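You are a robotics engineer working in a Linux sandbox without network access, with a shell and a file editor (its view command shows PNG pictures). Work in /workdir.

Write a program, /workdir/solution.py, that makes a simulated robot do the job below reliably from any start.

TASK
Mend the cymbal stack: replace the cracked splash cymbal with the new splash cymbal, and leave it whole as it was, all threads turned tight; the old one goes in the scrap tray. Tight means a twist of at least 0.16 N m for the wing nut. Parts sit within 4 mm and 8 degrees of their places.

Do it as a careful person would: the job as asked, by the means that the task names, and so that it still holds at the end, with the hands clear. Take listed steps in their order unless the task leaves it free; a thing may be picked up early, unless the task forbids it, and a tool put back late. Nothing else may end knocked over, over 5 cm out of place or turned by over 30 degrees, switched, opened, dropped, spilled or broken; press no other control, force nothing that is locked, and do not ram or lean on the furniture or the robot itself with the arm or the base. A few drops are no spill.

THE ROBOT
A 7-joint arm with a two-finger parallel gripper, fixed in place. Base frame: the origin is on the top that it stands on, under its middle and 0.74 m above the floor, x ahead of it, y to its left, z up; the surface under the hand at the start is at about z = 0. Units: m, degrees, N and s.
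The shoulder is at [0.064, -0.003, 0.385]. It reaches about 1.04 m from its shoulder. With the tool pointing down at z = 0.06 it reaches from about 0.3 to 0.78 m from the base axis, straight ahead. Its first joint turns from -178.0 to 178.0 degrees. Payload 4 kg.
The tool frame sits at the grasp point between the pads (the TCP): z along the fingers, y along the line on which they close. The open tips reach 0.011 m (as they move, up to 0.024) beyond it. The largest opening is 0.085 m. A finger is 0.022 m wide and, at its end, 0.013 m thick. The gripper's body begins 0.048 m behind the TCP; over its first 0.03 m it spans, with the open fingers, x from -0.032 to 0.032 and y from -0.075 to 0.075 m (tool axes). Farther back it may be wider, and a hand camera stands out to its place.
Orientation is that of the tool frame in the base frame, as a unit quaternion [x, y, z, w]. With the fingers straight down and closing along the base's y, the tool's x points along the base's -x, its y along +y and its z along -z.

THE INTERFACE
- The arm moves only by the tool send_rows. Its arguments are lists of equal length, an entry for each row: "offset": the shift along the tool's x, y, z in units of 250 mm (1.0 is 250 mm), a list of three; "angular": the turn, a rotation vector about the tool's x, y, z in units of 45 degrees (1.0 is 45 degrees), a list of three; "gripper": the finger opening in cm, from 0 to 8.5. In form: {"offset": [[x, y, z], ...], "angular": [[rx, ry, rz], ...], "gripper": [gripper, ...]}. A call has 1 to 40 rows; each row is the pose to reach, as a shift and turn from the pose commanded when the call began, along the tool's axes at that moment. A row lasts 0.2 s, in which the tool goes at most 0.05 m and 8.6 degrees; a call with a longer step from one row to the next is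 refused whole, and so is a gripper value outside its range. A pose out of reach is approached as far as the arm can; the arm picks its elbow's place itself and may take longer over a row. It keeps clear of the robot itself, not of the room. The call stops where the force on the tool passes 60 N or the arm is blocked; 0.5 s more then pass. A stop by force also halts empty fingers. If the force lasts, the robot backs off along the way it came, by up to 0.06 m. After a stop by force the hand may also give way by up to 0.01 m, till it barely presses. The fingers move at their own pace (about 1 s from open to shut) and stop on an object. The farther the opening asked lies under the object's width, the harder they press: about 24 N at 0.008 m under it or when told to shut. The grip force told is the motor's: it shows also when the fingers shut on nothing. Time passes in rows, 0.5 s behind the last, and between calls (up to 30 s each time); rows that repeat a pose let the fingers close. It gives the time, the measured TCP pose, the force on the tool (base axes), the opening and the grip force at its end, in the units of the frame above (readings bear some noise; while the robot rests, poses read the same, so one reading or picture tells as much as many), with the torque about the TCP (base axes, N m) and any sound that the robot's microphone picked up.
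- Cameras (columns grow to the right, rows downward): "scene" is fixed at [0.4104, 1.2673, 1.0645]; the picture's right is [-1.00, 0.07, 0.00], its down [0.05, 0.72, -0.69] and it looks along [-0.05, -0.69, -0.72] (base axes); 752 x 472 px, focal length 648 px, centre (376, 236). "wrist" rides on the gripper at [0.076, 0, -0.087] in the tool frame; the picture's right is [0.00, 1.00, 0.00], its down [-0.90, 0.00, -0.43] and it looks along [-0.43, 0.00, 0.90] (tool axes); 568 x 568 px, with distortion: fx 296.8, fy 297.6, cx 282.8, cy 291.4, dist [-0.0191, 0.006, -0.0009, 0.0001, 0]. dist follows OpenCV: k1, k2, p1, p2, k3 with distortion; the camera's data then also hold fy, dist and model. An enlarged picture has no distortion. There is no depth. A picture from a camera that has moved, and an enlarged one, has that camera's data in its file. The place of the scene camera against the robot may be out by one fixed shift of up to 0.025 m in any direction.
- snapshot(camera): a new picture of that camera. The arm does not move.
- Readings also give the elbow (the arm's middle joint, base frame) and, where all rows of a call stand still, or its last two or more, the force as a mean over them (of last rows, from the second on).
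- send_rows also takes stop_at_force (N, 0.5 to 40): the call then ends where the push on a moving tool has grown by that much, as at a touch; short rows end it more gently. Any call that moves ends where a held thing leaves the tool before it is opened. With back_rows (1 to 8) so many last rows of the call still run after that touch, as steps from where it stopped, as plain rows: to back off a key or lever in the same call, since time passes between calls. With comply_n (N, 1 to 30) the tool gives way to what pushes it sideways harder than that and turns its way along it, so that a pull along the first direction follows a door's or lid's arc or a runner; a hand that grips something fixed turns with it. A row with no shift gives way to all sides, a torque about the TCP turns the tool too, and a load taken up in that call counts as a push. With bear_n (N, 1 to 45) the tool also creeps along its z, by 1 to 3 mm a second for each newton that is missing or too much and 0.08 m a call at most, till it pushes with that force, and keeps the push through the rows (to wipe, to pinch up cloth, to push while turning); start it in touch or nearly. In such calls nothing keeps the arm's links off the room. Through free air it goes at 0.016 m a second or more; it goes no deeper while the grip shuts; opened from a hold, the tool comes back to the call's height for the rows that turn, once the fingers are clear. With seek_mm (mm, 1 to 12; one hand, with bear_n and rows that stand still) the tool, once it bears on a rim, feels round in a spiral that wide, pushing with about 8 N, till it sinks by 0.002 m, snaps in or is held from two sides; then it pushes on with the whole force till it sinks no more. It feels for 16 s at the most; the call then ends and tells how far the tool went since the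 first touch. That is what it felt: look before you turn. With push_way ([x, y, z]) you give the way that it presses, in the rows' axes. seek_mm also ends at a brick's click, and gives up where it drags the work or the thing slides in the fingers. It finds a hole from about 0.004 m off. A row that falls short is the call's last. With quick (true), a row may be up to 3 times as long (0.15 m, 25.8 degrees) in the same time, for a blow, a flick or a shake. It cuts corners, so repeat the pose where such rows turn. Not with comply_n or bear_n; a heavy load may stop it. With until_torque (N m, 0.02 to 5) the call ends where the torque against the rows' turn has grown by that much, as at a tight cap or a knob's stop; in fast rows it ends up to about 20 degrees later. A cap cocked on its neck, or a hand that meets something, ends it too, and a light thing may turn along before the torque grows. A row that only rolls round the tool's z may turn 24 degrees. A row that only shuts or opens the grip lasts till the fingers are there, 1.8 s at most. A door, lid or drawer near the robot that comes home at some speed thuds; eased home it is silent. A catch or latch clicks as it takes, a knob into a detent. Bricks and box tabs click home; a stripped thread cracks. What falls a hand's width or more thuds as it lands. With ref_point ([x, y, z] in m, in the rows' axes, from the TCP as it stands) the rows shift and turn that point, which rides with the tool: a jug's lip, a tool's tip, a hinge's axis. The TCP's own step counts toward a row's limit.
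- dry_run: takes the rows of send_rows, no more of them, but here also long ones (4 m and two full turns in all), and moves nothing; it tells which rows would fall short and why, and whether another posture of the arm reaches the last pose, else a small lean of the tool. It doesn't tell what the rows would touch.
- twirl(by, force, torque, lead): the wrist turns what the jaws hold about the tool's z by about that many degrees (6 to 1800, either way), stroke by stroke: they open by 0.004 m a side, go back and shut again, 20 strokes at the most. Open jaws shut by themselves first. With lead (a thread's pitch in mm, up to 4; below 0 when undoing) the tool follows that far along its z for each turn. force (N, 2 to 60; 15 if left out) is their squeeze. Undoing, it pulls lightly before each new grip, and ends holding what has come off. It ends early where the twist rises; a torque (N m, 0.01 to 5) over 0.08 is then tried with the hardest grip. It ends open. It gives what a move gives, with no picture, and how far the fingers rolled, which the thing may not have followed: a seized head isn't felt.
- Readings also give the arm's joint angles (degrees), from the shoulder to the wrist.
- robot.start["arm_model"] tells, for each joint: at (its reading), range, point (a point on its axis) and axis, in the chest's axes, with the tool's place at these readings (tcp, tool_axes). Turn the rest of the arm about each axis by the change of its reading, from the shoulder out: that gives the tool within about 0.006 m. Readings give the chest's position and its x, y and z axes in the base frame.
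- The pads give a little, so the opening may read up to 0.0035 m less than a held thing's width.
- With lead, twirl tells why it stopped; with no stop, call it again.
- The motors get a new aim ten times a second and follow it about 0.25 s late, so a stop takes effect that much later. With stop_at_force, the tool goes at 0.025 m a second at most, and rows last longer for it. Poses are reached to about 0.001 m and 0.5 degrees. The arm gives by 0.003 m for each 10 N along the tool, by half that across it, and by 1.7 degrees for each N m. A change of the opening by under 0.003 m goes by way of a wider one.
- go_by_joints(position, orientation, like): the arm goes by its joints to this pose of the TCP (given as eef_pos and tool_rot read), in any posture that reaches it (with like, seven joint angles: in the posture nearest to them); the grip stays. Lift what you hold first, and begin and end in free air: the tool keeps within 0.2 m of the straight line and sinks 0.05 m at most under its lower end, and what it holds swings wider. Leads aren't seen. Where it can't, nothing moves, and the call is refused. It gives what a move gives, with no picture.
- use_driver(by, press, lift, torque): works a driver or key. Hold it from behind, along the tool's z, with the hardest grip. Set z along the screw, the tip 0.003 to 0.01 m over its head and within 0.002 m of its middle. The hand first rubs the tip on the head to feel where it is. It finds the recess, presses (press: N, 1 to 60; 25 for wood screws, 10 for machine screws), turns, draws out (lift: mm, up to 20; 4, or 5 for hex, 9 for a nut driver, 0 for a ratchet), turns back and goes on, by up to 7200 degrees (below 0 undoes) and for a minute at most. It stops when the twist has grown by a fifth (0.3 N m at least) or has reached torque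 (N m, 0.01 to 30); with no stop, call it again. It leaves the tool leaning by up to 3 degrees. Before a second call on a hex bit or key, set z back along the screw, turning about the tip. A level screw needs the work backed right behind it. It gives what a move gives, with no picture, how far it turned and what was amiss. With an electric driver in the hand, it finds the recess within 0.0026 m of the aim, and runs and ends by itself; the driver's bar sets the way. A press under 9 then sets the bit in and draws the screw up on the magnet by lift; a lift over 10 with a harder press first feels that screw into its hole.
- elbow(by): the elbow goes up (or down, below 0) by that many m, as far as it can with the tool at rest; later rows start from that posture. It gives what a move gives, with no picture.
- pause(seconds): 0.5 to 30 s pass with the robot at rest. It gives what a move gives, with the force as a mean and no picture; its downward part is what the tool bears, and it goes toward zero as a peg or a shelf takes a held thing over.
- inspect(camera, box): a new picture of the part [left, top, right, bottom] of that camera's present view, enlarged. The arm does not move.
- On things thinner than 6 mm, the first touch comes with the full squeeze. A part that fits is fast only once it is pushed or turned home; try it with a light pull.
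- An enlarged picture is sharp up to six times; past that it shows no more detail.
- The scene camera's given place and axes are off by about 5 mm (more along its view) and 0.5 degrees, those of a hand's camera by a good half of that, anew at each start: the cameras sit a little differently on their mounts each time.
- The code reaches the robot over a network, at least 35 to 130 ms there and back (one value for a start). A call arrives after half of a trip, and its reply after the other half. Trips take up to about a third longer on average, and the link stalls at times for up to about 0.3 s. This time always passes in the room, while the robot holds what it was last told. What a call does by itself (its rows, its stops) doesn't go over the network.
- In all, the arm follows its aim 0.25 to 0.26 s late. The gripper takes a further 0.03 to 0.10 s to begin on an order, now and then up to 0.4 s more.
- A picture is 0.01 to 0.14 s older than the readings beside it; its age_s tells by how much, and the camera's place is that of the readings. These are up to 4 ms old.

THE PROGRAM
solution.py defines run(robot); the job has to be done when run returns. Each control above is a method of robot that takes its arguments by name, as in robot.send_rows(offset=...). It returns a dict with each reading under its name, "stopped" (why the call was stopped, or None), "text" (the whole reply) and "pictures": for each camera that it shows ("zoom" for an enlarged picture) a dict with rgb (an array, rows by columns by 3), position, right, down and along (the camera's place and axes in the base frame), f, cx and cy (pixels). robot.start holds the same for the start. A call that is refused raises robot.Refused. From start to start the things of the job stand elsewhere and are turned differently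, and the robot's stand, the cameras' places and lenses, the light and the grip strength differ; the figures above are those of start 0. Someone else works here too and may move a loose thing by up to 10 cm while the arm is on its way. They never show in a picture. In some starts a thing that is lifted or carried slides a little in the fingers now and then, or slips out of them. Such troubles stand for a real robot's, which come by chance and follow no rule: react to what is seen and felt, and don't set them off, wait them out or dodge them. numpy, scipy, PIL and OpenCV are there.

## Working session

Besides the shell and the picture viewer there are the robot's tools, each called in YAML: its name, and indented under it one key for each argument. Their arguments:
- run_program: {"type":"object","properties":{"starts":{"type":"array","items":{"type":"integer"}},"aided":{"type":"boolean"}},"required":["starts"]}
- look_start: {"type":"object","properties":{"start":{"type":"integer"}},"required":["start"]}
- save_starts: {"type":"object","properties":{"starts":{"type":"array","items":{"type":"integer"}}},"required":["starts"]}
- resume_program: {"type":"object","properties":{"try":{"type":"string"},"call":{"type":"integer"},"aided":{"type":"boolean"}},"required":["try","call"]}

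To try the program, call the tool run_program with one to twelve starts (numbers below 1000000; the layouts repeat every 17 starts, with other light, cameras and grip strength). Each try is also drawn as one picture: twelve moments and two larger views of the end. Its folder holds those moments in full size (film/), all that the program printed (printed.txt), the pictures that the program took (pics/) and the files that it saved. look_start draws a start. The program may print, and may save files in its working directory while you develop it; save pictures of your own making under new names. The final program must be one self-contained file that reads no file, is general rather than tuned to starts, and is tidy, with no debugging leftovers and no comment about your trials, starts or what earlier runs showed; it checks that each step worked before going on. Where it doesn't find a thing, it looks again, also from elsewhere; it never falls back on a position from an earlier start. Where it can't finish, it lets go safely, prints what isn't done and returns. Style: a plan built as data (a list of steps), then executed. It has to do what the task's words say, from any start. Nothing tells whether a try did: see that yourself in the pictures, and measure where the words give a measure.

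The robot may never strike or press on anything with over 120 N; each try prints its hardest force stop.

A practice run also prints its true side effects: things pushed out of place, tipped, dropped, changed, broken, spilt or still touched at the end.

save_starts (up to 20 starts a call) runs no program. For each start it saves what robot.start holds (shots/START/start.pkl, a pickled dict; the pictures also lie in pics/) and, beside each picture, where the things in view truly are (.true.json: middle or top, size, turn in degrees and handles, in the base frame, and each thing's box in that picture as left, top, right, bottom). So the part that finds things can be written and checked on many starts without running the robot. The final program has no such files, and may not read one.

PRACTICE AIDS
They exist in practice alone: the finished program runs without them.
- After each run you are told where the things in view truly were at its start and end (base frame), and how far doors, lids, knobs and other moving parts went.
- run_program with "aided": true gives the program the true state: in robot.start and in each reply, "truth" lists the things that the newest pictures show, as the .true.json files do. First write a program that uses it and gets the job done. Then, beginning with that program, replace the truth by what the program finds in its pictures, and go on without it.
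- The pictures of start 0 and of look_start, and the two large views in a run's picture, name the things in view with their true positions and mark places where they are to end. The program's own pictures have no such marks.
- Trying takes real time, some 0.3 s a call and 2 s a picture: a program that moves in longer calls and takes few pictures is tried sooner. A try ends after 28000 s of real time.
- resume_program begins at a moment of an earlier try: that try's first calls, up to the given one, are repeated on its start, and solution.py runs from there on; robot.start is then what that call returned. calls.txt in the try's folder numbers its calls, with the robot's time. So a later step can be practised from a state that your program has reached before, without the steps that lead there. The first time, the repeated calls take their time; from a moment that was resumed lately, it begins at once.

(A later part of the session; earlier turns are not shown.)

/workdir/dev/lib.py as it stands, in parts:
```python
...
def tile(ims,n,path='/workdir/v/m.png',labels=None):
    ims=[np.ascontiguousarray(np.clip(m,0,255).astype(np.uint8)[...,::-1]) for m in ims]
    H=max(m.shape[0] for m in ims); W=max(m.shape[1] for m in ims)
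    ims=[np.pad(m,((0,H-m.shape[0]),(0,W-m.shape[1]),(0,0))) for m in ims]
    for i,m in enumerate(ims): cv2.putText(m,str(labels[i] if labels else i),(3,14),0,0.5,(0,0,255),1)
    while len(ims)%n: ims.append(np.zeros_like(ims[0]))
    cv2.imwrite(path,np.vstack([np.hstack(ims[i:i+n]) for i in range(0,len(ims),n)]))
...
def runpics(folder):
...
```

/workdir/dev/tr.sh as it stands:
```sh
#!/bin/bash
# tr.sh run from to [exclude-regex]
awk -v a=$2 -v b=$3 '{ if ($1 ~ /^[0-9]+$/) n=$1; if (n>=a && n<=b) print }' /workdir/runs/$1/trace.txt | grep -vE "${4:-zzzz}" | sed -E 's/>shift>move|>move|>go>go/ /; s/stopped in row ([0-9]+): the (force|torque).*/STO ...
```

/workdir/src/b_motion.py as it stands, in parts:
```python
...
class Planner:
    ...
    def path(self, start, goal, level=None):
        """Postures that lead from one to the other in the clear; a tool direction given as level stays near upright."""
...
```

```bash
cd /workdir && W=150 dev/tr.sh 021_start21 268 376 
```

```text
268 496 wrapped>inhand>look [536.3,315.0,102.1] h-24 F[-0.1,-0.8,-0.1] T-0.02 g22.1/43 PIC35
269 496 wrapped>inhand>look [536.3,315.0,102.1] h-24 F[-0.1,-0.8,-0.1] T-0.02 g22.1/43 PIC36
270 499 screw_on [535.9,314.5,260.8] h-24 F[0.0,0.1,-0.1] T-0.01 g22.1/42 q[33,42,-1,71,1,66,32] dq1 
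271 501 screw_on [360.5,388.6,216.9] h-15 F[0.0,0.6,0.6] T0.02 g22.1/43 q[51,36,-2,93,1,51,22] dq2 
 go cost 0.9 of 24 cpu 0.1
272 502 screw_on>twist [360.9,388.6,216.7] h-15 F[-0.0,0.2,-0.4] T0.0 g22.1/43 
273 503 screw_on>twist [361.0,388.6,216.7] h-15 F[0.0,-0.2,-0.4] T-0.04 g22.1/44 
274 504 screw_on>twist [360.9,388.6,216.7] h-15 F[0.1,-0.4,-0.5] T-0.01 g22.1/43 
275 505 screw_on>twist [360.9,388.6,216.7] h-15 F[-0.2,-0.0,-0.3] T-0.02 g22.1/43 
276 505 screw_on>wrapped>inhand>look [360.9,388.6,216.7] h-15 F[-0.2,-0.0,-0.3] T-0.02 g22.1/43 PIC37
277 505 screw_on>wrapped>inhand>look [360.9,388.6,216.7] h-15 F[-0.2,-0.0,-0.3] T-0.02 g22.1/43 PIC38
278 506 screw_on>wrapped>thread>settle [361.1,389.2,180.2] h-15 F[0.2,-1.3,-0.7] T-0.01 g22.1/42 
279 507 screw_on>wrapped>thread>settle [361.3,389.3,181.2] h-15 F[0.2,0.1,0.2] T0.0 g22.1/43 
280 508 screw_on>wrapped>thread>settle [359.8,388.5,181.9] h-15 F[1.0,-0.2,-0.7] T0.03 g22.1/42 
281 509 screw_on>wrapped>thread>settle [359.9,388.5,181.7] h-15 F[1.2,-0.2,-0.7] T-0.03 g22.1/42 
282 510 screw_on>wrapped>thread>settle [361.0,388.0,180.5] h-15 F[0.3,-0.2,-1.1] T0.02 g22.1/43 
283 512 screw_on>wrapped>thread>sink [361.0,388.9,174.9] h-15 F[0.1,0.4,-0.7] T-0.01 g22.1/43 
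284 514 screw_on>sink [360.7,388.7,170.6] h-15 F[-1.5,-0.9,-0.7] T-0.01 g22.1/43 STOP5
285 519 screw_on>wind [360.5,388.9,170.1] h165 F[0.8,-0.4,2.1] T0.07 g22.1/43 
286 521 screw_on>nut_is_fast [360.5,388.9,170.1] h165 F[-1.1,-0.3,2.8] T0.03 g22.1/42 
287 522 screw_on>nut_is_fast [360.6,388.9,170.1] h165 F[-2.3,0.5,1.1] T-0.03 g22.1/43 
288 524 screw_on>nut_is_fast [360.6,388.9,170.1] h165 F[-1.6,1.6,-3.4] T-0.02 g22.1/43 
289 524 screw_on>nut_is_fast [360.6,388.9,170.1] h165 F[-3.1,-0.3,2.4] T-0.04 g22.1/42 
290 526 screw_on>grip_anew [360.3,388.8,170.1] h165 F[-0.2,0.1,-0.1] T-0.01 g61.9/0 
291 529 screw_on>grip_anew [361.5,388.3,168.5] h-15 F[0.2,0.0,-0.1] T0.02 g61.9/0 
292 531 screw_on>grip_anew>shut_on>grip [361.0,388.3,168.0] h-15 F[-1.3,0.1,0.2] T0.0 g22.1/43 
293 534 tighten>wind [360.6,389.0,167.6] h165 F[0.3,-0.4,0.6] T0.0 g22.1/43 
294 536 tighten>grip_anew [360.7,389.1,167.6] h165 F[0.0,0.0,0.2] T0.0 g62.1/0 
295 539 tighten>grip_anew [361.4,388.5,168.4] h-15 F[-1.1,0.3,-0.7] T-0.03 g62.1/0 
296 540 tighten>grip_anew>shut_on>grip [360.4,388.6,167.9] h-15 F[-0.3,0.1,0.1] T0.03 g21.9/43 
297 543 tighten>wind [360.7,388.9,167.4] h165 F[-2.1,-0.3,0.2] T-0.03 g21.9/43 
298 545 tighten>grip_anew [361.2,388.5,167.7] h165 F[-0.2,-0.1,-0.1] T0.02 g62.0/0 
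299 548 tighten>grip_anew [361.5,388.1,167.0] h-15 F[0.1,0.3,0.0] T-0.01 g62.0/0 
300 550 tighten>grip_anew>shut_on>grip [360.7,388.3,167.2] h-15 F[-0.6,0.2,0.2] T0.01 g22.1/43 
301 553 tighten>wind [360.7,388.8,166.3] h165 F[-1.1,0.7,1.0] T-0.06 g22.1/43 
302 554 tighten>grip_anew [360.9,388.3,166.4] h165 F[0.0,0.4,-0.2] T-0.01 g62.6/0 
303 557 tighten>grip_anew [361.3,389.1,166.8] h-15 F[0.1,0.5,0.2] T-0.02 g62.6/0 
304 559 tighten>grip_anew>shut_on>grip [361.1,389.1,166.4] h-15 F[-0.2,0.2,0.2] T-0.03 g21.9/43 
305 562 tighten>wind [360.7,388.3,165.8] h165 F[-0.5,-1.4,-0.3] T-0.04 g21.9/42 
306 563 tighten>grip_anew [360.8,388.5,166.1] h165 F[-0.0,-0.2,0.2] T0.02 g62.1/0 
307 566 tighten>grip_anew [362.1,388.8,167.2] h-15 F[0.2,0.8,-0.7] T0.0 g62.1/0 
308 568 tighten>grip_anew>shut_on>grip [360.7,388.5,166.8] h-15 F[-0.2,-0.1,0.2] T-0.02 g22.1/44 
309 571 tighten>wind [360.9,388.8,166.2] h165 F[-2.1,-2.6,0.7] T0.05 g22.1/43 
310 572 tighten>grip_anew [361.3,388.7,165.8] h165 F[-0.3,-0.4,-0.2] T0.0 g61.8/0 
311 575 tighten>grip_anew [361.2,388.6,165.7] h-15 F[-0.2,0.2,0.2] T0.0 g61.8/0 
312 577 tighten>grip_anew>shut_on>grip [361.0,389.0,165.7] h-15 F[-0.3,-0.0,0.1] T-0.01 g22.0/43 
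313 580 tighten>wind [360.5,388.5,165.1] h165 F[1.5,-1.7,0.1] T-0.04 g21.6/43 
314 581 tighten>grip_anew [360.2,389.2,165.3] h165 F[0.4,-0.3,0.0] T-0.02 g62.1/0 
315 585 tighten>grip_anew [360.8,388.4,164.6] h-15 F[-0.1,0.8,-0.7] T-0.01 g62.1/0 
316 587 tighten>grip_anew>shut_on>grip [360.7,388.5,164.7] h-15 F[0.2,-0.0,0.2] T-0.02 g21.6/43 
317 592 tighten>wind [360.4,387.3,164.1] h165 F[-1.5,-0.7,0.7] T0.0 g20.3/43 
318 593 tighten>grip_anew [360.8,388.1,164.4] h165 F[-0.3,-0.7,0.2] T0.0 g62.5/0 
319 596 tighten>grip_anew [361.6,388.7,165.1] h-15 F[0.2,-0.2,-0.4] T0.04 g62.5/0 
320 598 tighten>grip_anew>shut_on>grip [360.8,388.7,164.5] h-15 F[-0.1,0.1,-0.2] T-0.02 g20.5/43 
321 603 tighten>wind [360.8,388.6,163.6] h165 F[-0.2,2.5,-0.1] T-0.01 g20.5/43 
322 604 tighten>grip_anew [361.1,387.6,163.8] h165 F[-0.0,0.6,-0.1] T0.06 g62.4/0 
323 608 tighten>grip_anew [361.9,388.4,164.0] h-15 F[-1.0,-0.3,-0.4] T0.02 g62.4/0 
324 609 tighten>grip_anew>shut_on>grip [360.6,388.4,163.7] h-15 F[-0.3,-0.1,0.2] T-0.03 g20.2/43 
325 614 tighten>wind [360.7,388.8,162.9] h165 F[0.4,2.1,-0.4] T0.02 g20.2/43 
326 615 tighten>grip_anew [360.5,388.3,163.6] h165 F[0.0,0.3,0.1] T0.0 g61.9/0 
327 618 tighten>grip_anew [361.4,388.3,163.3] h-15 F[-0.1,-0.2,-0.7] T0.02 g61.9/0 
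328 620 tighten>grip_anew>shut_on>grip [360.8,388.6,163.2] h-15 F[-0.8,0.2,0.2] T-0.02 g20.2/42 
329 624 tighten>wind [360.7,388.5,162.5] h165 F[-1.5,1.0,0.7] T-0.01 g20.2/43 
330 626 tighten>grip_anew [361.4,388.2,162.3] h165 F[-0.4,-0.0,0.1] T-0.02 g61.7/0 
331 629 tighten>grip_anew [360.5,388.2,162.6] h-15 F[0.2,0.0,0.2] T0.02 g61.7/0 
332 631 tighten>grip_anew>shut_on>grip [360.3,387.9,162.8] h-15 F[-0.0,-0.2,0.1] T-0.01 g20.6/42 
333 636 tighten>wind [360.9,389.2,162.2] h165 F[-1.4,0.8,-1.0] T-0.02 g20.6/43 STOP18
334 637 tighten>twist [360.9,389.2,162.2] h165 F[-0.7,0.1,0.2] T-0.02 g20.6/44 
335 638 tighten>twist [360.9,389.2,162.2] h165 F[-0.3,-0.3,0.0] T-0.04 g20.6/43 
336 640 tighten>grip_anew [360.9,389.3,162.2] h165 F[0.2,0.0,0.1] T-0.01 g62.5/0 
337 643 tighten>grip_anew [360.6,388.8,162.0] h-15 F[0.9,0.0,0.2] T0.01 g62.5/0 
338 645 tighten>grip_anew>shut_on>grip [360.7,388.8,162.1] h-15 F[0.2,0.1,0.0] T0.02 g20.4/43 
339 646 tighten>wind [360.7,388.8,162.1] h-17 F[0.4,-0.6,-0.2] T-0.05 g20.4/43 STOP2
340 647 tighten>twist [360.7,388.8,162.1] h-17 F[0.1,0.2,0.1] T-0.09 g20.4/43 
341 648 tighten>twist [360.7,388.8,162.1] h-17 F[-0.1,0.1,0.3] T-0.05 g20.4/42 
342 649 tighten>wind [360.7,388.8,162.1] h-19 F[-0.7,0.7,-0.2] T-0.11 g20.4/43 STOP2
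343 650 tighten>twist [360.7,388.8,162.1] h-19 F[-0.2,-0.2,0.2] T-0.11 g20.4/43 
344 651 tighten>twist [360.7,388.8,162.1] h-19 F[-0.4,0.2,-0.1] T-0.09 g20.4/43 
345 652 tighten>wind [360.7,388.7,162.1] h-22 F[-0.6,-0.6,1.0] T-0.17 g20.4/43 STOP2
346 653 tighten>twist [360.7,388.7,162.1] h-22 F[-0.1,-0.1,0.4] T-0.17 g20.4/42 
347 654 tighten>twist [360.7,388.7,162.1] h-22 F[-0.3,-0.0,0.1] T-0.16 g20.4/42 
348 655 tighten>wind [360.8,388.7,162.1] h-24 F[0.7,0.7,-0.3] T-0.19 g20.4/43 STOP2
349 657 tighten>twist [360.7,388.7,162.1] h-24 F[-0.3,0.4,0.2] T-0.17 g20.4/43 
350 658 tighten>twist [360.7,388.7,162.1] h-24 F[-0.6,0.5,0.2] T-0.15 g20.4/43 
351 659 tighten>wind [360.7,388.7,162.1] h-25 F[0.9,0.0,0.0] T-0.07 g20.4/43 STOP2
352 660 tighten>twist [360.7,388.7,162.1] h-25 F[-0.2,0.2,0.2] T-0.13 g20.4/42 
353 661 tighten>twist [360.7,388.7,162.1] h-25 F[-0.1,0.2,0.2] T-0.11 g20.4/43 
354 662 tighten>wind [360.8,388.8,162.1] h-27 F[-0.7,-0.4,-0.5] T-0.24 g20.4/43 STOP2
355 663 tighten>twist [360.7,388.8,162.0] h-27 F[-0.2,0.1,-0.0] T-0.18 g20.4/43 
356 664 tighten>twist [360.7,388.8,162.1] h-26 F[-0.6,0.3,0.2] T-0.18 g20.4/43 
357 665 tighten>wind [360.7,388.8,162.0] h-29 F[0.3,1.3,0.0] T-0.26 g20.4/42 STOP2
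358 666 tighten>twist [360.7,388.8,162.0] h-29 F[-0.1,0.3,0.0] T-0.27 g20.4/42 
359 667 tighten>twist [360.7,388.8,162.0] h-29 F[-0.0,0.2,0.0] T-0.25 g20.4/43 
360 668 tighten>wind [360.7,388.8,162.0] h-31 F[0.2,0.1,0.6] T-0.24 g20.4/43 STOP2
361 669 tighten>twist [360.7,388.8,162.0] h-31 F[0.2,0.8,0.1] T-0.23 g20.4/42 
362 670 tighten>twist [360.7,388.8,162.0] h-30 F[-0.3,0.8,-0.1] T-0.18 g20.4/43 
363 671 tighten>wind [360.7,388.8,161.9] h-32 F[0.7,0.5,-0.1] T-0.29 g20.4/43 STOP2
364 673 tighten>twist [360.7,388.8,161.9] h-32 F[-0.0,0.7,-0.0] T-0.26 g20.4/43 
365 674 tighten>twist [360.6,388.8,161.9] h-31 F[0.2,0.5,-0.0] T-0.29 g20.4/43 
366 675 tighten>twist [360.6,388.8,161.9] h-31 F[-0.2,0.4,-0.1] T-0.28 g20.4/43 
367 676 tighten>twist [360.6,388.8,162.0] h-31 F[-0.4,0.4,0.0] T-0.23 g20.4/43 
368 677 tighten>twist [360.6,388.8,162.0] h-31 F[-0.8,0.5,0.1] T-0.16 g20.4/42 
369 678 tighten>twist [360.6,388.8,162.0] h-31 F[-0.2,0.2,0.2] T-0.13 g20.4/42 
370 679 tighten>wind [360.6,388.7,161.9] h-36 F[-0.4,0.1,-0.2] T0.29 g20.4/43 
371 680 tighten>twist [360.5,388.7,161.9] h-36 F[0.0,-0.6,0.5] T0.26 g20.4/42 
372 681 tighten>twist [360.5,388.7,161.9] h-36 F[0.2,-0.4,0.1] T0.23 g20.4/43 
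373 682 tighten>twist [360.5,388.7,161.9] h-36 F[-0.2,0.2,0.1] T0.24 g20.4/43 
374 684 tighten>twist [360.5,388.7,161.9] h-36 F[-0.3,-0.0,0.2] T0.15 g20.4/42 
375 685 tighten>grip [360.5,388.5,161.5] h-36 F[0.0,0.0,0.0] T-0.01 g62.5/0 
376 687 tighten [359.6,388.0,238.8] h-36 F[0.3,0.1,0.0] T0.02 g62.5/0 
```

```bash
cd /workdir && grep -n "screw_on" runs/021_start17/trace.txt | head -3 | cut -c1-60; W=140 dev/tr.sh 021_start17 322 420 "twist"
```

```text
431:388 619 screw_on>go>go [510.9, 287.5, 260.7] h-24 F[-0.9
432:389 621 screw_on>go>go [360.5, 389.0, 217.6] h-0 F[0.1, 
434:390 622 screw_on>twist [360.7, 388.8, 217.0] h-0 F[-0.2,
322 511 stack>wrapped>thread>settle [288.7,411.9,148.1] h-18 F[0.4,0.4,-1.0] T0.01 g1.9/23 
323 512 stack>wrapped>thread>settle [288.7,411.9,148.1] h-18 F[0.0,-0.3,-1.9] T-0.03 g1.9/23 
324 512 stack>wrapped>thread>settle [287.9,412.9,148.8] h-19 F[-0.5,-0.3,-0.7] T0.0 g1.9/24 
325 516 stack>wrapped>thread>sink [287.7,413.2,135.5] h-18 F[-0.8,1.1,-1.6] T0.01 g1.9/23 
326 518 stack>sink [287.6,413.3,107.0] h-19 F[0.0,0.1,-1.8] T-0.01 g1.9/24 
327 520 stack>sink [287.9,412.8,101.7] h-18 F[0.4,-0.5,0.2] T-0.01 g1.9/24 STOP10
328 524 stack>leave_rim [250.1,425.7,96.7] h-20 F[0.7,0.5,-0.6] T-0.03 g21.9/0 
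329 525 stack>leave_rim [249.7,426.1,143.2] h-21 F[0.5,0.3,0.9] T0.01 g21.9/0 
330 526 wrapped>take_knob>locate>look_down [250.2,426.1,260.2] h-21 F[0.6,-0.2,0.0] T0.0 g21.9/0 q[101,70,0,84,64,105,114] dq1 
331 530 wrapped>take_knob>locate>look_down [419.8,542.8,252.2] h60 F[-0.2,-1.1,-0.3] T-0.05 g21.9/0 q[56,55,-3,47,3,78,92] dq3 
 go cost 0.2 of 12 cpu 0.0
332 530 wrapped>take_knob>locate>look_down>look [419.8,542.8,252.2] h60 F[-0.2,-1.1,-0.3] T-0.05 g21.9/0 PIC25
 spot r19 [385.8,564.8,0.0] 0.96 0.0
333 532 wrapped>take_knob [419.6,542.8,252.2] h60 F[0.1,-0.0,-0.1] T-0.04 g52.0/0 
334 535 wrapped>take_knob [386.0,565.1,89.9] h120 F[-0.6,-0.2,-0.1] T-0.02 g52.0/0 q[59,66,-3,55,3,59,149] dq3 
 go cost 0.3 of 12 cpu 0.1
335 535 wrapped>take_knob>confirm>look [386.0,565.1,89.9] h120 F[-0.6,-0.2,-0.1] T-0.02 g52.0/0 PIC26
 spot r19 [385.7,564.2,0.0] 0.93 0.0
336 536 wrapped>take_knob [385.6,564.9,54.9] h120 F[-0.2,1.6,-1.1] T0.0 g52.0/0 
337 539 wrapped>take_knob [385.8,564.6,25.1] h120 F[0.2,-0.2,0.5] T-0.02 g52.0/0 
338 540 wrapped>take_knob>shut_on>grip [385.8,564.5,25.1] h120 F[0.0,0.2,0.0] T0.0 g36.9/22 
339 543 wrapped>take_knob>lift [385.7,564.1,100.1] h120 F[0.2,0.3,-0.7] T-0.02 g36.9/23 
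340 543 wrapped>inhand>look [385.7,564.1,100.1] h120 F[0.2,0.3,-0.7] T-0.02 g36.9/23 PIC27
341 543 wrapped>inhand>look [385.7,564.1,100.1] h120 F[0.2,0.3,-0.7] T-0.02 g36.9/23 PIC28
342 545 stack [360.8,388.5,215.1] h120 F[0.2,-0.6,0.8] T0.02 g36.9/23 q[50,36,-4,93,2,51,156] dq3 
 go cost 0.5 of 12 cpu 0.0
343 545 stack>wrapped>inhand>look [360.8,388.5,215.1] h120 F[0.2,-0.6,0.8] T0.02 g36.9/23 PIC29
344 545 stack>wrapped>inhand>look [360.8,388.5,215.1] h120 F[0.2,-0.6,0.8] T0.02 g36.9/23 PIC30
345 546 stack>wrapped>thread>settle [360.7,388.3,179.4] h120 F[0.1,-1.2,0.2] T0.05 g36.9/22 
346 547 stack>wrapped>thread>settle [360.7,389.1,179.1] h120 F[0.7,0.6,0.1] T-0.02 g36.9/23 
347 550 stack>wrapped>thread>sink [360.2,389.2,166.4] h120 F[0.1,0.2,0.9] T0.0 g36.9/22 
348 552 stack>sink [360.8,389.2,138.7] h120 F[-0.4,-0.1,0.1] T-0.06 g36.9/22 
349 555 stack>sink [360.3,389.5,134.2] h120 F[-0.3,0.1,0.0] T0.0 g36.9/22 STOP9
350 556 stack>grip [360.3,389.5,134.2] h120 F[0.1,0.1,0.2] T0.03 g51.8/0 
351 557 stack [360.3,388.5,220.3] h120 F[0.1,0.2,-0.7] T0.0 g51.8/0 
352 559 wrapped>take_dish>locate>look_down [221.4,357.6,253.0] h120 F[-0.5,0.4,0.4] T-0.01 g51.8/0 q[62,22,-4,110,2,48,142] dq4 
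 go cost 0.1 of 12 cpu 0.0
353 559 wrapped>take_dish>locate>look_down>look [221.4,357.6,253.0] h120 F[-0.5,0.4,0.4] T-0.01 g51.8/0 PIC31
 spot r54 [183.7,341.9,0.0] 0.72 0.0
354 560 wrapped>take_dish [221.7,357.7,252.8] h120 F[-0.1,-0.1,0.0] T-0.03 g22.1/0 
355 563 wrapped>take_dish [198.3,421.8,166.8] h118 F[0.0,0.3,0.7] T0.02 g22.1/0 q[77,51,0,80,8,73,126] dq2 
356 565 wrapped>take_dish [149.8,434.8,72.5] h109 F[0.8,-0.4,0.0] T-0.01 g22.1/0 q[88,79,-1,50,17,99,106] dq1 
 go cost 0.4 of 102 cpu 0.4
357 565 wrapped>take_dish>confirm>look [149.8,434.8,72.5] h109 F[0.8,-0.4,0.0] T-0.01 g22.1/0 PIC32
 spot r54 [182.5,342.9,0.0] 0.73 0.0
358 566 wrapped>take_dish [150.9,433.2,44.9] h110 F[-0.4,0.3,0.2] T-0.02 g22.1/0 
359 567 wrapped>take_dish [153.0,425.9,32.9] h110 F[-0.2,-0.3,0.5] T-0.02 g22.1/0 
360 569 wrapped>take_dish [164.4,395.4,33.0] h110 F[0.3,0.2,-0.1] T-0.01 g22.1/0 
361 574 wrapped>take_dish [167.9,386.0,53.8] h110 F[0.1,0.2,0.7] T0.03 g2.1/23 
362 576 wrapped>take_dish>lift [167.6,386.1,125.2] h110 F[0.4,0.3,-1.3] T0.03 g2.1/24 
363 576 wrapped>inhand>look [167.6,386.1,125.2] h110 F[0.4,0.3,-1.3] T0.03 g2.1/24 PIC33
364 576 wrapped>inhand>look [167.6,386.1,125.2] h110 F[0.4,0.3,-1.3] T0.03 g2.1/24 PIC34
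365 578 stack [167.4,385.9,259.7] h110 F[0.3,-0.5,-1.0] T0.02 g2.1/23 q[85,55,-4,67,19,106,108] dq2 
366 580 stack [306.9,420.9,211.6] h149 F[0.0,0.0,-1.4] T0.03 g2.1/23 q[90,67,-1,77,56,95,120] dq1 
 go cost 1.7 of 51 cpu 0.3
367 580 stack>wrapped>inhand>look [306.9,420.9,211.6] h149 F[0.0,0.0,-1.4] T0.03 g2.1/23 PIC35
368 580 stack>wrapped>inhand>look [306.9,420.9,211.6] h149 F[0.0,0.0,-1.4] T0.03 g2.1/23 PIC36
369 581 stack>wrapped>thread>settle [307.0,421.0,176.0] h149 F[-0.7,0.4,-1.1] T-0.04 g2.1/23 
370 585 stack>wrapped>thread>sink [306.9,421.2,163.0] h149 F[-0.4,-1.0,-1.0] T-0.06 g2.1/23 
371 586 stack>sink [306.9,421.1,148.6] h149 F[-0.5,0.1,-1.2] T-0.02 g2.1/24 
372 589 stack>sink [306.6,421.5,142.6] h149 F[0.0,0.2,1.8] T0.0 g2.1/22 STOP9
373 592 stack>leave_rim [273.7,440.5,149.0] h149 F[-0.8,-0.1,0.4] T0.02 g22.1/0 
374 593 stack>leave_rim [274.6,440.6,192.0] h149 F[0.7,-0.1,-0.4] T0.0 g22.1/0 
375 594 wrapped>take_knob>locate>look_down [274.6,440.6,260.4] h149 F[-0.1,-0.3,0.1] T-0.02 g22.1/0 q[92,63,-3,72,55,102,125] dq0 
376 596 wrapped>take_knob>locate>look_down [397.7,344.7,209.7] h123 F[0.1,0.3,0.7] T0.01 g22.1/0 q[60,53,-4,72,29,84,136] dq2 
377 598 wrapped>take_knob>locate>look_down [551.3,286.5,253.1] h90 F[0.5,0.3,0.0] T0.01 g22.1/0 q[30,42,0,73,0,65,150] dq1 
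 go cost 0.2 of 12 cpu 0.0
378 598 wrapped>take_knob>locate>look_down>look [551.3,286.5,253.1] h90 F[0.5,0.3,0.0] T0.01 g22.1/0 PIC37
 spot r10 [510.5,288.3,0.0] 0.59 66.0
379 603 wrapped>take_knob [551.0,286.5,252.7] h90 F[0.2,-0.2,-0.2] T-0.01 g36.0/0 
380 610 wrapped>take_knob [510.4,288.5,91.3] h-24 F[0.4,0.8,0.0] T0.04 g36.0/0 q[32,52,0,88,0,40,33] dq0 
 go cost 1.1 of 2 cpu 0.0
381 610 wrapped>take_knob>confirm>look [510.4,288.5,91.3] h-24 F[0.4,0.8,0.0] T0.04 g36.0/0 PIC38
 spot r10 [510.5,288.9,0.0] 0.61 66.0
382 611 wrapped>take_knob [510.4,288.4,57.6] h-24 F[0.3,-0.6,0.0] T-0.02 g36.0/0 
383 614 wrapped>take_knob [510.5,287.9,26.4] h-24 F[-0.2,0.4,-0.1] T0.02 g36.0/0 
384 615 wrapped>take_knob>shut_on>grip [510.6,288.9,26.7] h-24 F[0.4,0.1,0.5] T-0.04 g22.0/29 
385 617 wrapped>take_knob>lift [510.7,288.1,101.6] h-24 F[-0.1,-0.3,-0.2] T-0.04 g22.0/29 
386 617 wrapped>inhand>look [510.7,288.1,101.6] h-24 F[-0.1,-0.3,-0.2] T-0.04 g22.0/29 PIC39
387 617 wrapped>inhand>look [510.7,288.1,101.6] h-24 F[-0.1,-0.3,-0.2] T-0.04 g22.0/29 PIC40
388 619 screw_on [510.9,287.5,260.7] h-24 F[-0.9,0.9,-0.1] T-0.02 g22.0/29 q[31,38,-2,80,1,62,33] dq1 
389 621 screw_on [360.5,389.0,217.6] h-0 F[0.1,0.0,-0.4] T-0.01 g22.0/29 q[50,36,-3,93,2,51,36] dq3 
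 go cost 0.9 of 24 cpu 0.1
394 625 screw_on>wrapped>inhand>look [360.7,388.8,217.1] h-0 F[-0.0,0.2,-0.3] T0.01 g22.0/29 PIC41
395 625 screw_on>wrapped>inhand>look [360.7,388.8,217.1] h-0 F[-0.0,0.2,-0.3] T0.01 g22.0/29 PIC42
396 626 screw_on>wrapped>thread>settle [362.8,392.6,189.9] h-0 F[-0.6,0.2,15.7] T-0.01 g22.0/29 
397 627 screw_on>wrapped>thread>settle [362.8,391.6,182.4] h-0 F[3.0,2.4,16.3] T0.01 g21.3/28 
398 628 screw_on>wrapped>thread>settle [359.7,388.8,179.2] h-0 F[1.2,1.2,14.4] T-0.02 g21.1/29 
399 628 screw_on>wrapped>thread>settle [358.9,388.2,178.8] h-0 F[0.8,1.6,13.3] T0.03 g21.1/29 
400 629 screw_on>wrapped>thread>settle [359.0,388.3,178.8] h-0 F[-0.8,0.2,11.9] T0.01 g21.1/29 
401 631 screw_on>wrapped>thread>sink [359.3,388.6,178.9] h-0 F[-0.7,-0.4,0.6] T0.0 g21.1/29 STOP4
402 631 screw_on>wrapped>thread>lift [359.1,388.5,179.9] h-0 F[0.2,-0.4,0.0] T0.0 g21.1/29 
403 632 screw_on>wrapped>thread>settle [359.0,388.2,181.1] h-0 F[-0.1,0.3,-0.3] T-0.02 g21.1/29 
404 633 screw_on>wrapped>thread>settle [360.1,388.3,179.9] h-0 F[-0.5,0.7,-0.4] T-0.01 g21.1/28 
405 634 screw_on>wrapped>thread>settle [360.1,388.2,181.0] h-0 F[0.6,0.0,-0.4] T0.01 g21.1/29 
406 636 screw_on>wrapped>thread>sink [360.4,388.1,178.6] h-0 F[-0.5,0.2,0.9] T0.01 g21.1/29 STOP6
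407 636 screw_on>wrapped>thread>lift [360.0,387.3,181.0] h-0 F[-0.3,-0.1,-0.4] T0.01 g21.1/29 
408 637 screw_on>wrapped>thread>settle [360.8,387.3,180.9] h-0 F[0.1,-0.1,0.5] T-0.01 g21.1/29 
409 638 screw_on>wrapped>thread>settle [361.1,388.3,180.5] h-0 F[0.5,0.5,-0.3] T0.02 g21.1/28 
410 639 screw_on>wrapped>thread>sink [361.3,388.7,178.9] h-0 F[-0.9,-0.1,1.3] T0.0 g21.1/28 STOP5
411 640 screw_on>wrapped>thread>lift [361.6,388.6,180.7] h-0 F[0.8,0.1,-0.9] T0.0 g21.1/29 
412 641 screw_on>wrapped>thread>settle [361.6,388.6,180.6] h-0 F[0.0,-1.1,0.3] T-0.01 g21.1/28 
413 642 screw_on>wrapped>thread>settle [361.5,389.7,180.5] h-0 F[0.2,0.2,0.0] T0.01 g21.1/29 
414 642 screw_on>wrapped>thread>settle [362.5,389.5,181.1] h-0 F[0.3,0.4,-0.1] T0.04 g21.1/29 
415 644 screw_on>wrapped>thread>sink [362.5,389.5,179.1] h-0 F[-0.8,0.4,0.4] T0.03 g21.1/29 STOP6
416 645 screw_on>wrapped>thread>lift [362.2,389.3,180.9] h-0 F[0.0,-0.1,-0.6] T0.0 g21.1/29 
417 646 screw_on>wrapped>thread>settle [361.6,390.6,180.8] h-0 F[-0.2,0.8,-0.2] T0.0 g21.1/29 
418 647 screw_on>wrapped>thread>sink [361.5,390.6,178.8] h-0 F[0.7,0.7,1.6] T-0.02 g21.1/29 STOP5
419 648 screw_on>wrapped>thread>lift [361.4,390.2,180.9] h-0 F[-0.3,0.0,-0.5] T0.02 g21.1/28 
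420 649 screw_on>wrapped>thread>settle [361.4,390.4,180.7] h-0 F[-0.6,0.7,-1.2] T0.0 g21.1/29 
```

```bash
cd /workdir && cat > dev/pics.py <<'E'
import sys; sys.path.insert(0,'/workdir/dev')
from lib import *
f='/workdir/runs/'+sys.argv[1]; meta=runpics(f); idx=[int(a) for a in sys.argv[2].split(',')]
size=int(sys.argv[3]) if len(sys.argv)>3 else 480
ims=[]
for i in idx:
    im=cv2.imread(meta[i]['file'])[...,::-1]; ims.append(cv2.resize(im,(size,int(size*im.shape[0]/im.shape[1])),interpolation=cv2.INTER_AREA))
    print(i,meta[i]['who'],(meta[i]['tcp']*1e3).round(1),[(t['name'],(np.array(t.get('centre',t.get('top')))*1e3).round(1).tolist(),t.get('tilt')) for t in meta[i]['truth'] if any(k in t['name'] for k in ('splash','felt','chime','nut'))])
tile(ims,min(len(ims),max(1,1600//size)),labels=idx)
E
python3 dev/pics.py 021_start17 39,40,41,42 400
```

```text
39 wrapped>inhand>look [510.7 288.1 101.6] [('new splash cymbal', [361.0, 389.0, 101.0], 0), ('cymbal felt', [361.0, 390.0, 115.0], 0), ('cup chime', [362.0, 389.0, 131.0], 0), ('cymbal felt', [367.0, 388.0, 149.0], 59), ('wing nut', [511.0, 288.0, 87.0], 0), ('cracked splash cymbal', [587.0, 493.0, 13.0], 0)]
40 wrapped>inhand>look [510.7 288.1 101.6] [('new splash cymbal', [361.0, 389.0, 101.0], 0), ('cymbal felt', [361.0, 390.0, 115.0], 0), ('cup chime', [362.0, 389.0, 131.0], 0), ('cymbal felt', [367.0, 388.0, 149.0], 59), ('wing nut', [511.0, 288.0, 86.0], 0), ('cracked splash cymbal', [587.0, 493.0, 13.0], 0)]
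41 screw_on>wrapped>inhand>look [360.7 388.8 217.1] [('new splash cymbal', [361.0, 389.0, 101.0], 0), ('cymbal felt', [361.0, 390.0, 115.0], 0), ('cup chime', [362.0, 389.0, 131.0], 0), ('cymbal felt', [367.0, 388.0, 149.0], 59), ('wing nut', [361.0, 388.0, 202.0], 0), ('cracked splash cymbal', [587.0, 493.0, 13.0], 0)]
42 screw_on>wrapped>inhand>look [360.7 388.8 217.1] [('new splash cymbal', [361.0, 389.0, 101.0], 0), ('cymbal felt', [361.0, 390.0, 115.0], 0), ('cup chime', [362.0, 389.0, 131.0], 0), ('cymbal felt', [367.0, 388.0, 149.0], 59), ('wing nut', [361.0, 388.0, 202.0], 0), ('cracked splash cymbal', [587.0, 493.0, 13.0], 0)]
```

View /workdir/v/m.png

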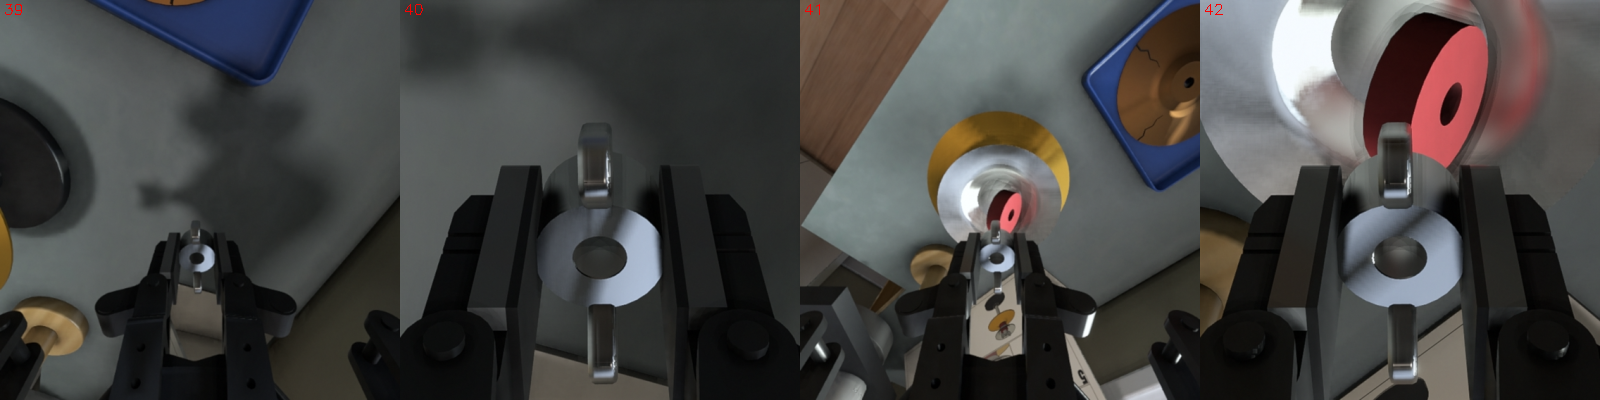

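```bash
cd /workdir && python3 dev/pics.py 021_start17 31,32,34,36 400 | cut -c1-330; grep -n "take_dish" runs/021_start17/trace.txt | grep PIC | cut -c1-60 | head; grep -n "PIC" runs/021_start17/trace.txt | sed -E 's/.*(PIC[0-9]+)/\1/' | grep -oE "PIC[0-9]+|felt\[[^]]*\]/[0-9]+|chime\[[^]]*\]/[0-9]+" | tr '\n' ' ' | sed 's/PIC/\nPIC/g' | sed -n 8,38p
```

```text
31 wrapped>take_dish>locate>look_down>look [221.4 357.6 253. ] [('new splash cymbal', [361.0, 389.0, 101.0], 0), ('cymbal felt', [361.0, 390.0, 115.0], 0), ('cup chime', [184.0, 342.0, 10.0], 0), ('cymbal felt', [185.0, 341.0, 8.0], 0), ('wing nut', [511.0, 288.0, 12.0], 0), ('cracked splash cymbal', [587.0, 493.0, 13.0], 0)]
32 wrapped>take_dish>confirm>look [149.8 434.8  72.5] [('new splash cymbal', [361.0, 389.0, 101.0], 0), ('cymbal felt', [361.0, 390.0, 115.0], 0), ('cup chime', [184.0, 342.0, 10.0], 0), ('cymbal felt', [185.0, 341.0, 8.0], 0), ('wing nut', [511.0, 288.0, 12.0], 0), ('cracked splash cymbal', [587.0, 493.0, 13.0], 0)]
34 wrapped>inhand>look [167.6 386.1 125.2] [('new splash cymbal', [361.0, 389.0, 101.0], 0), ('cymbal felt', [361.0, 390.0, 115.0], 0), ('cup chime', [186.0, 336.0, 88.0], 24), ('cymbal felt', [186.0, 335.0, 86.0], 24), ('wing nut', [511.0, 288.0, 12.0], 0), ('cracked splash cymbal', [587.0, 493.0, 13.0], 0)]
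36 stack>wrapped>inhand>look [306.9 420.9 211.6] [('new splash cymbal', [361.0, 389.0, 101.0], 0), ('cymbal felt', [361.0, 390.0, 115.0], 0), ('cup chime', [362.0, 388.0, 199.0], 0), ('cymbal felt', [363.0, 388.0, 197.0], 0), ('wing nut', [511.0, 288.0, 12.0], 0), ('cracked splash cymbal', [587.0, 493.0, 13.0], 0)]
170:149 302 wrapped>take_dish>locate>look_down>look [292.4, 
176:153 310 wrapped>take_dish>confirm>look [177.9, 286.2, 11
388:353 559 wrapped>take_dish>locate>look_down>look [221.4, 
394:357 565 wrapped>take_dish>confirm>look [149.8, 434.8, 72
PIC6 felt[361, 389, 115]/0 chime[361, 389, 131]/0 felt[361, 389, 129]/0 
PIC7 felt[361, 389, 115]/0 chime[361, 389, 131]/0 felt[361, 389, 129]/0 
PIC8 felt[361, 389, 115]/0 chime[361, 389, 131]/0 felt[361, 389, 129]/0 
PIC9 felt[361, 389, 115]/0 chime[361, 389, 211]/0 felt[361, 389, 209]/0 
PIC10 felt[361, 389, 115]/0 chime[361, 389, 211]/0 felt[361, 389, 209]/0 
PIC11 felt[361, 389, 101]/0 felt[361, 388, 190]/0 chime[184, 342, 10]/0 felt[185, 341, 8]/0 
PIC12 felt[361, 389, 101]/0 felt[361, 388, 190]/0 chime[184, 342, 10]/0 felt[185, 341, 8]/0 
PIC13 felt[361, 389, 101]/0 felt[386, 565, 6]/0 chime[184, 342, 10]/0 felt[185, 341, 8]/0 
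PIC14 felt[361, 389, 101]/0 felt[386, 565, 6]/0 chime[184, 342, 10]/0 felt[185, 341, 8]/0 
PIC15 felt[361, 389, 101]/0 felt[386, 565, 6]/0 chime[184, 342, 10]/0 felt[185, 341, 8]/0 
PIC16 felt[361, 389, 101]/0 felt[386, 565, 6]/0 chime[184, 342, 10]/0 felt[185, 341, 8]/0 
PIC17 felt[386, 565, 6]/0 chime[184, 342, 10]/0 felt[185, 341, 8]/0 
PIC18 felt[386, 565, 6]/0 chime[184, 342, 10]/0 felt[185, 341, 8]/0 
PIC19 felt[361, 389, 101]/0 felt[386, 565, 6]/0 chime[184, 342, 10]/0 felt[185, 341, 8]/0 
PIC20 felt[361, 389, 101]/0 felt[386, 565, 6]/0 chime[184, 342, 10]/0 felt[185, 341, 8]/0 
PIC21 felt[361, 389, 101]/0 felt[386, 565, 6]/0 chime[184, 342, 10]/0 felt[185, 341, 8]/0 
PIC22 felt[361, 389, 101]/0 felt[386, 565, 6]/0 chime[184, 342, 10]/0 felt[185, 341, 8]/0 
PIC23 felt[361, 389, 101]/0 felt[386, 565, 6]/0 chime[184, 342, 10]/0 felt[185, 341, 8]/0 
PIC24 felt[361, 389, 101]/0 felt[386, 565, 6]/0 chime[184, 342, 10]/0 felt[185, 341, 8]/0 
PIC25 felt[360, 389, 101]/0 felt[386, 565, 6]/0 chime[184, 342, 10]/0 felt[185, 341, 8]/0 
PIC26 felt[360, 389, 101]/0 felt[386, 565, 6]/0 chime[184, 342, 10]/0 felt[185, 341, 8]/0 
PIC27 felt[386, 564, 81]/0 chime[184, 342, 10]/0 felt[185, 341, 8]/0 
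PIC28 felt[386, 564, 81]/0 chime[184, 342, 10]/0 felt[185, 341, 8]/0 
PIC29 felt[361, 389, 196]/0 chime[184, 342, 10]/0 felt[185, 341, 8]/0 
PIC30 felt[360, 389, 101]/0 felt[361, 389, 196]/0 chime[184, 342, 10]/0 felt[185, 341, 8]/0 
PIC31 felt[361, 390, 115]/0 chime[184, 342, 10]/0 felt[185, 341, 8]/0 
PIC32 felt[361, 390, 115]/0 chime[184, 342, 10]/0 felt[185, 341, 8]/0 
PIC33 felt[361, 390, 115]/0 chime[185, 336, 88]/24 felt[186, 336, 86]/24 
PIC34 felt[361, 390, 115]/0 chime[186, 336, 88]/24 felt[186, 335, 86]/24 
PIC35 felt[361, 390, 115]/0 chime[362, 388, 199]/0 felt[363, 388, 197]/0 
PIC36 felt[361, 390, 115]/0 chime[362, 388, 199]/0 felt[363, 388, 197]/0 
```

View /workdir/v/m.png

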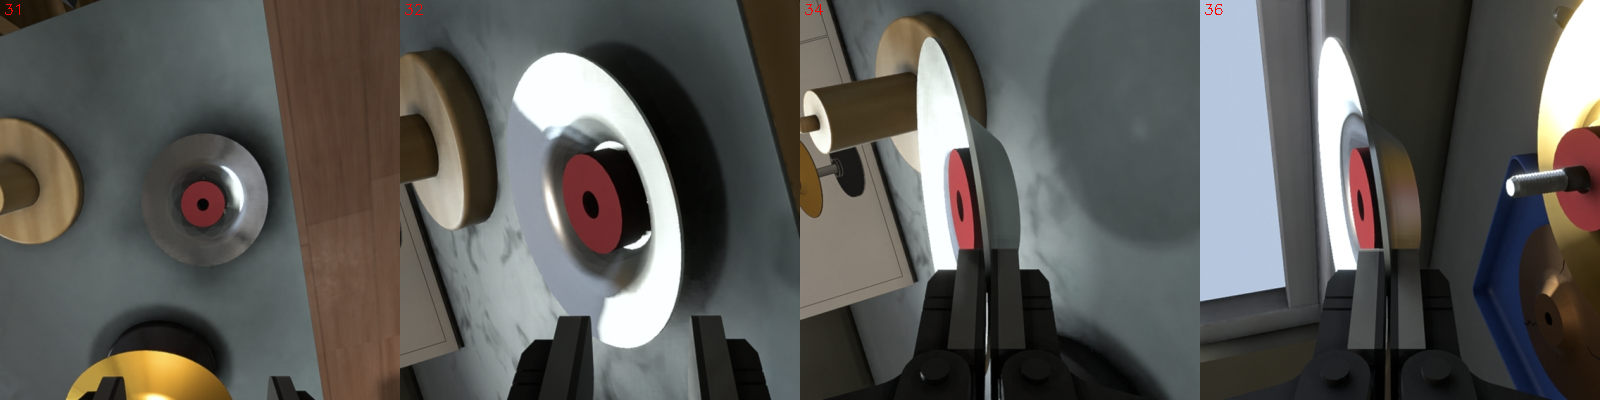

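```bash
cd /workdir && cat dev/t16.py dev/t17.py dev/t15.py; python3 - <<'E'
import sys; sys.path.insert(0,'/workdir/dev')
from lib import *
ims=[];lab=[]
for s in (17,21,23,24,26,28):
    meta=runpics(f'/workdir/runs/021_start{s}')
    ms=[m for m in meta if m['hold'] and m['hold'][0]=='new splash' and m['cam']=='zoom']
    for m in ms[:2]:
        ims.append(cv2.resize(cv2.imread(m['file'])[...,::-1],(400,400),interpolation=cv2.INTER_AREA)); lab.append(s)
tile(ims,4,labels=lab)
E
```

```text
exec(open('/workdir/dev/lib.py').read())
name=sys.argv[1]; P={'new':NEW,'chime':CHIME,'felt':FELT,'nut':NUT}[name]
ims=[];lab=[]
for s in sys.argv[2:]:
    M=runpics('runs/021_start'+s)
    held=[i for i,m in enumerate(M) if m['hold'] and m['hold'][0]==P.name]
    i0=held[-4] if name!='new' else held[0]
    for i in (i0-1,i0,i0+1,i0+2,i0+3):
        m=M[i]; v=metaview(m); im=v.rgb.copy()
        if m['hold']:
            b=m['tcp']+m['tool']@np.array(m['hold'][1]); A=m['tool']@np.array(m['hold'][2])
            dots(im,v.project(circle(b+A[:,2]*(P.rim if isinstance(P,Dish) else P.top),P.radius,A,40)))
        ims.append(cv2.resize(im,(380,380),interpolation=cv2.INTER_AREA)); lab.append(s+' '+m['who'][-28:])
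tile(ims,5,labels=lab)
exec(open('/workdir/dev/lib.py').read())
NAMES={NEW.name:('new splash cymbal',0.007),OLD.name:('cracked splash cymbal',0.007),CHIME.name:('cup chime',-0.010),FELT.name:('cymbal felt',-0.006),NUT.name:('wing nut',-0.0115)}
out={}
for f in sorted(glob.glob(sys.argv[1])):
    for m in runpics(f):
        if m['hold'] and m['cam']=='wrist':
            n,dz=NAMES[m['hold'][0]]; A=m['tool']@np.array(m['hold'][2]); b=m['tcp']+m['tool']@np.array(m['hold'][1])
            if n not in m['T']: out.setdefault(m['hold'][0],{}).setdefault(f[-2:],[]).append('none'); continue
            t=min(m['T'][n],key=lambda t:np.linalg.norm(np.array(t['centre'])-b))
            e=m['tool'].T@(np.array(t['centre'])+dz*A[:,2]-b)*1e3*[1,m['hold'][3],1]
            pitch=-np.degrees(np.arcsin(m['tool'][2,2])); tilt=np.degrees(np.arccos(A[2,2]))
            o=out.setdefault(m['hold'][0],{}).setdefault(f[-2:],[])
            if len(o)<4: o.append(f"p{pitch:.0f} [{e[0]:.1f},{e[1]:.1f},{e[2]:.1f}] t{t['tilt']-tilt:.0f}")
for k,v in out.items():
    print(k)
    for s,o in v.items(): print('  ',s,' | '.join(o))
exec(open('/workdir/dev/lib.py').read())
ims=[];lab=[]
for f in sorted(glob.glob('runs/021_*')):
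    M=runpics(f); ms=[m for m in M if m['who'].startswith('measure')][:4]
    views=[metaview(m) for m in ms]; true=np.array(ms[0]['T']['cup chime'][0]['centre'])
    m0=[np.array(x) for x in ms[0]['mount']]
    mount,rod,ag=calibrate(views,m0,np.array(ms[0]['rod']))
    print(f[-7:],'guess',(np.array(ms[0]['rod'])-true)[:2]*1e3,'fit',(rod-true)[:2]*1e3,round(ag,2),'mount',(mount[0]-m0[0])*1e3,Rotation.from_matrix(mount[1]@m0[1].T).as_rotvec(degrees=True))
    if f[-2:] in ('19','25'):
        for v in views:
            im=v.rgb.copy()
            for r,z in STACK_LOOK.rims: dots(im,v.project(circle(at(rod,z),r,count=60)))
            ims.append(cv2.resize(im,(400,400))); lab.append(f[-2:])
tile(ims,4,labels=lab)
```

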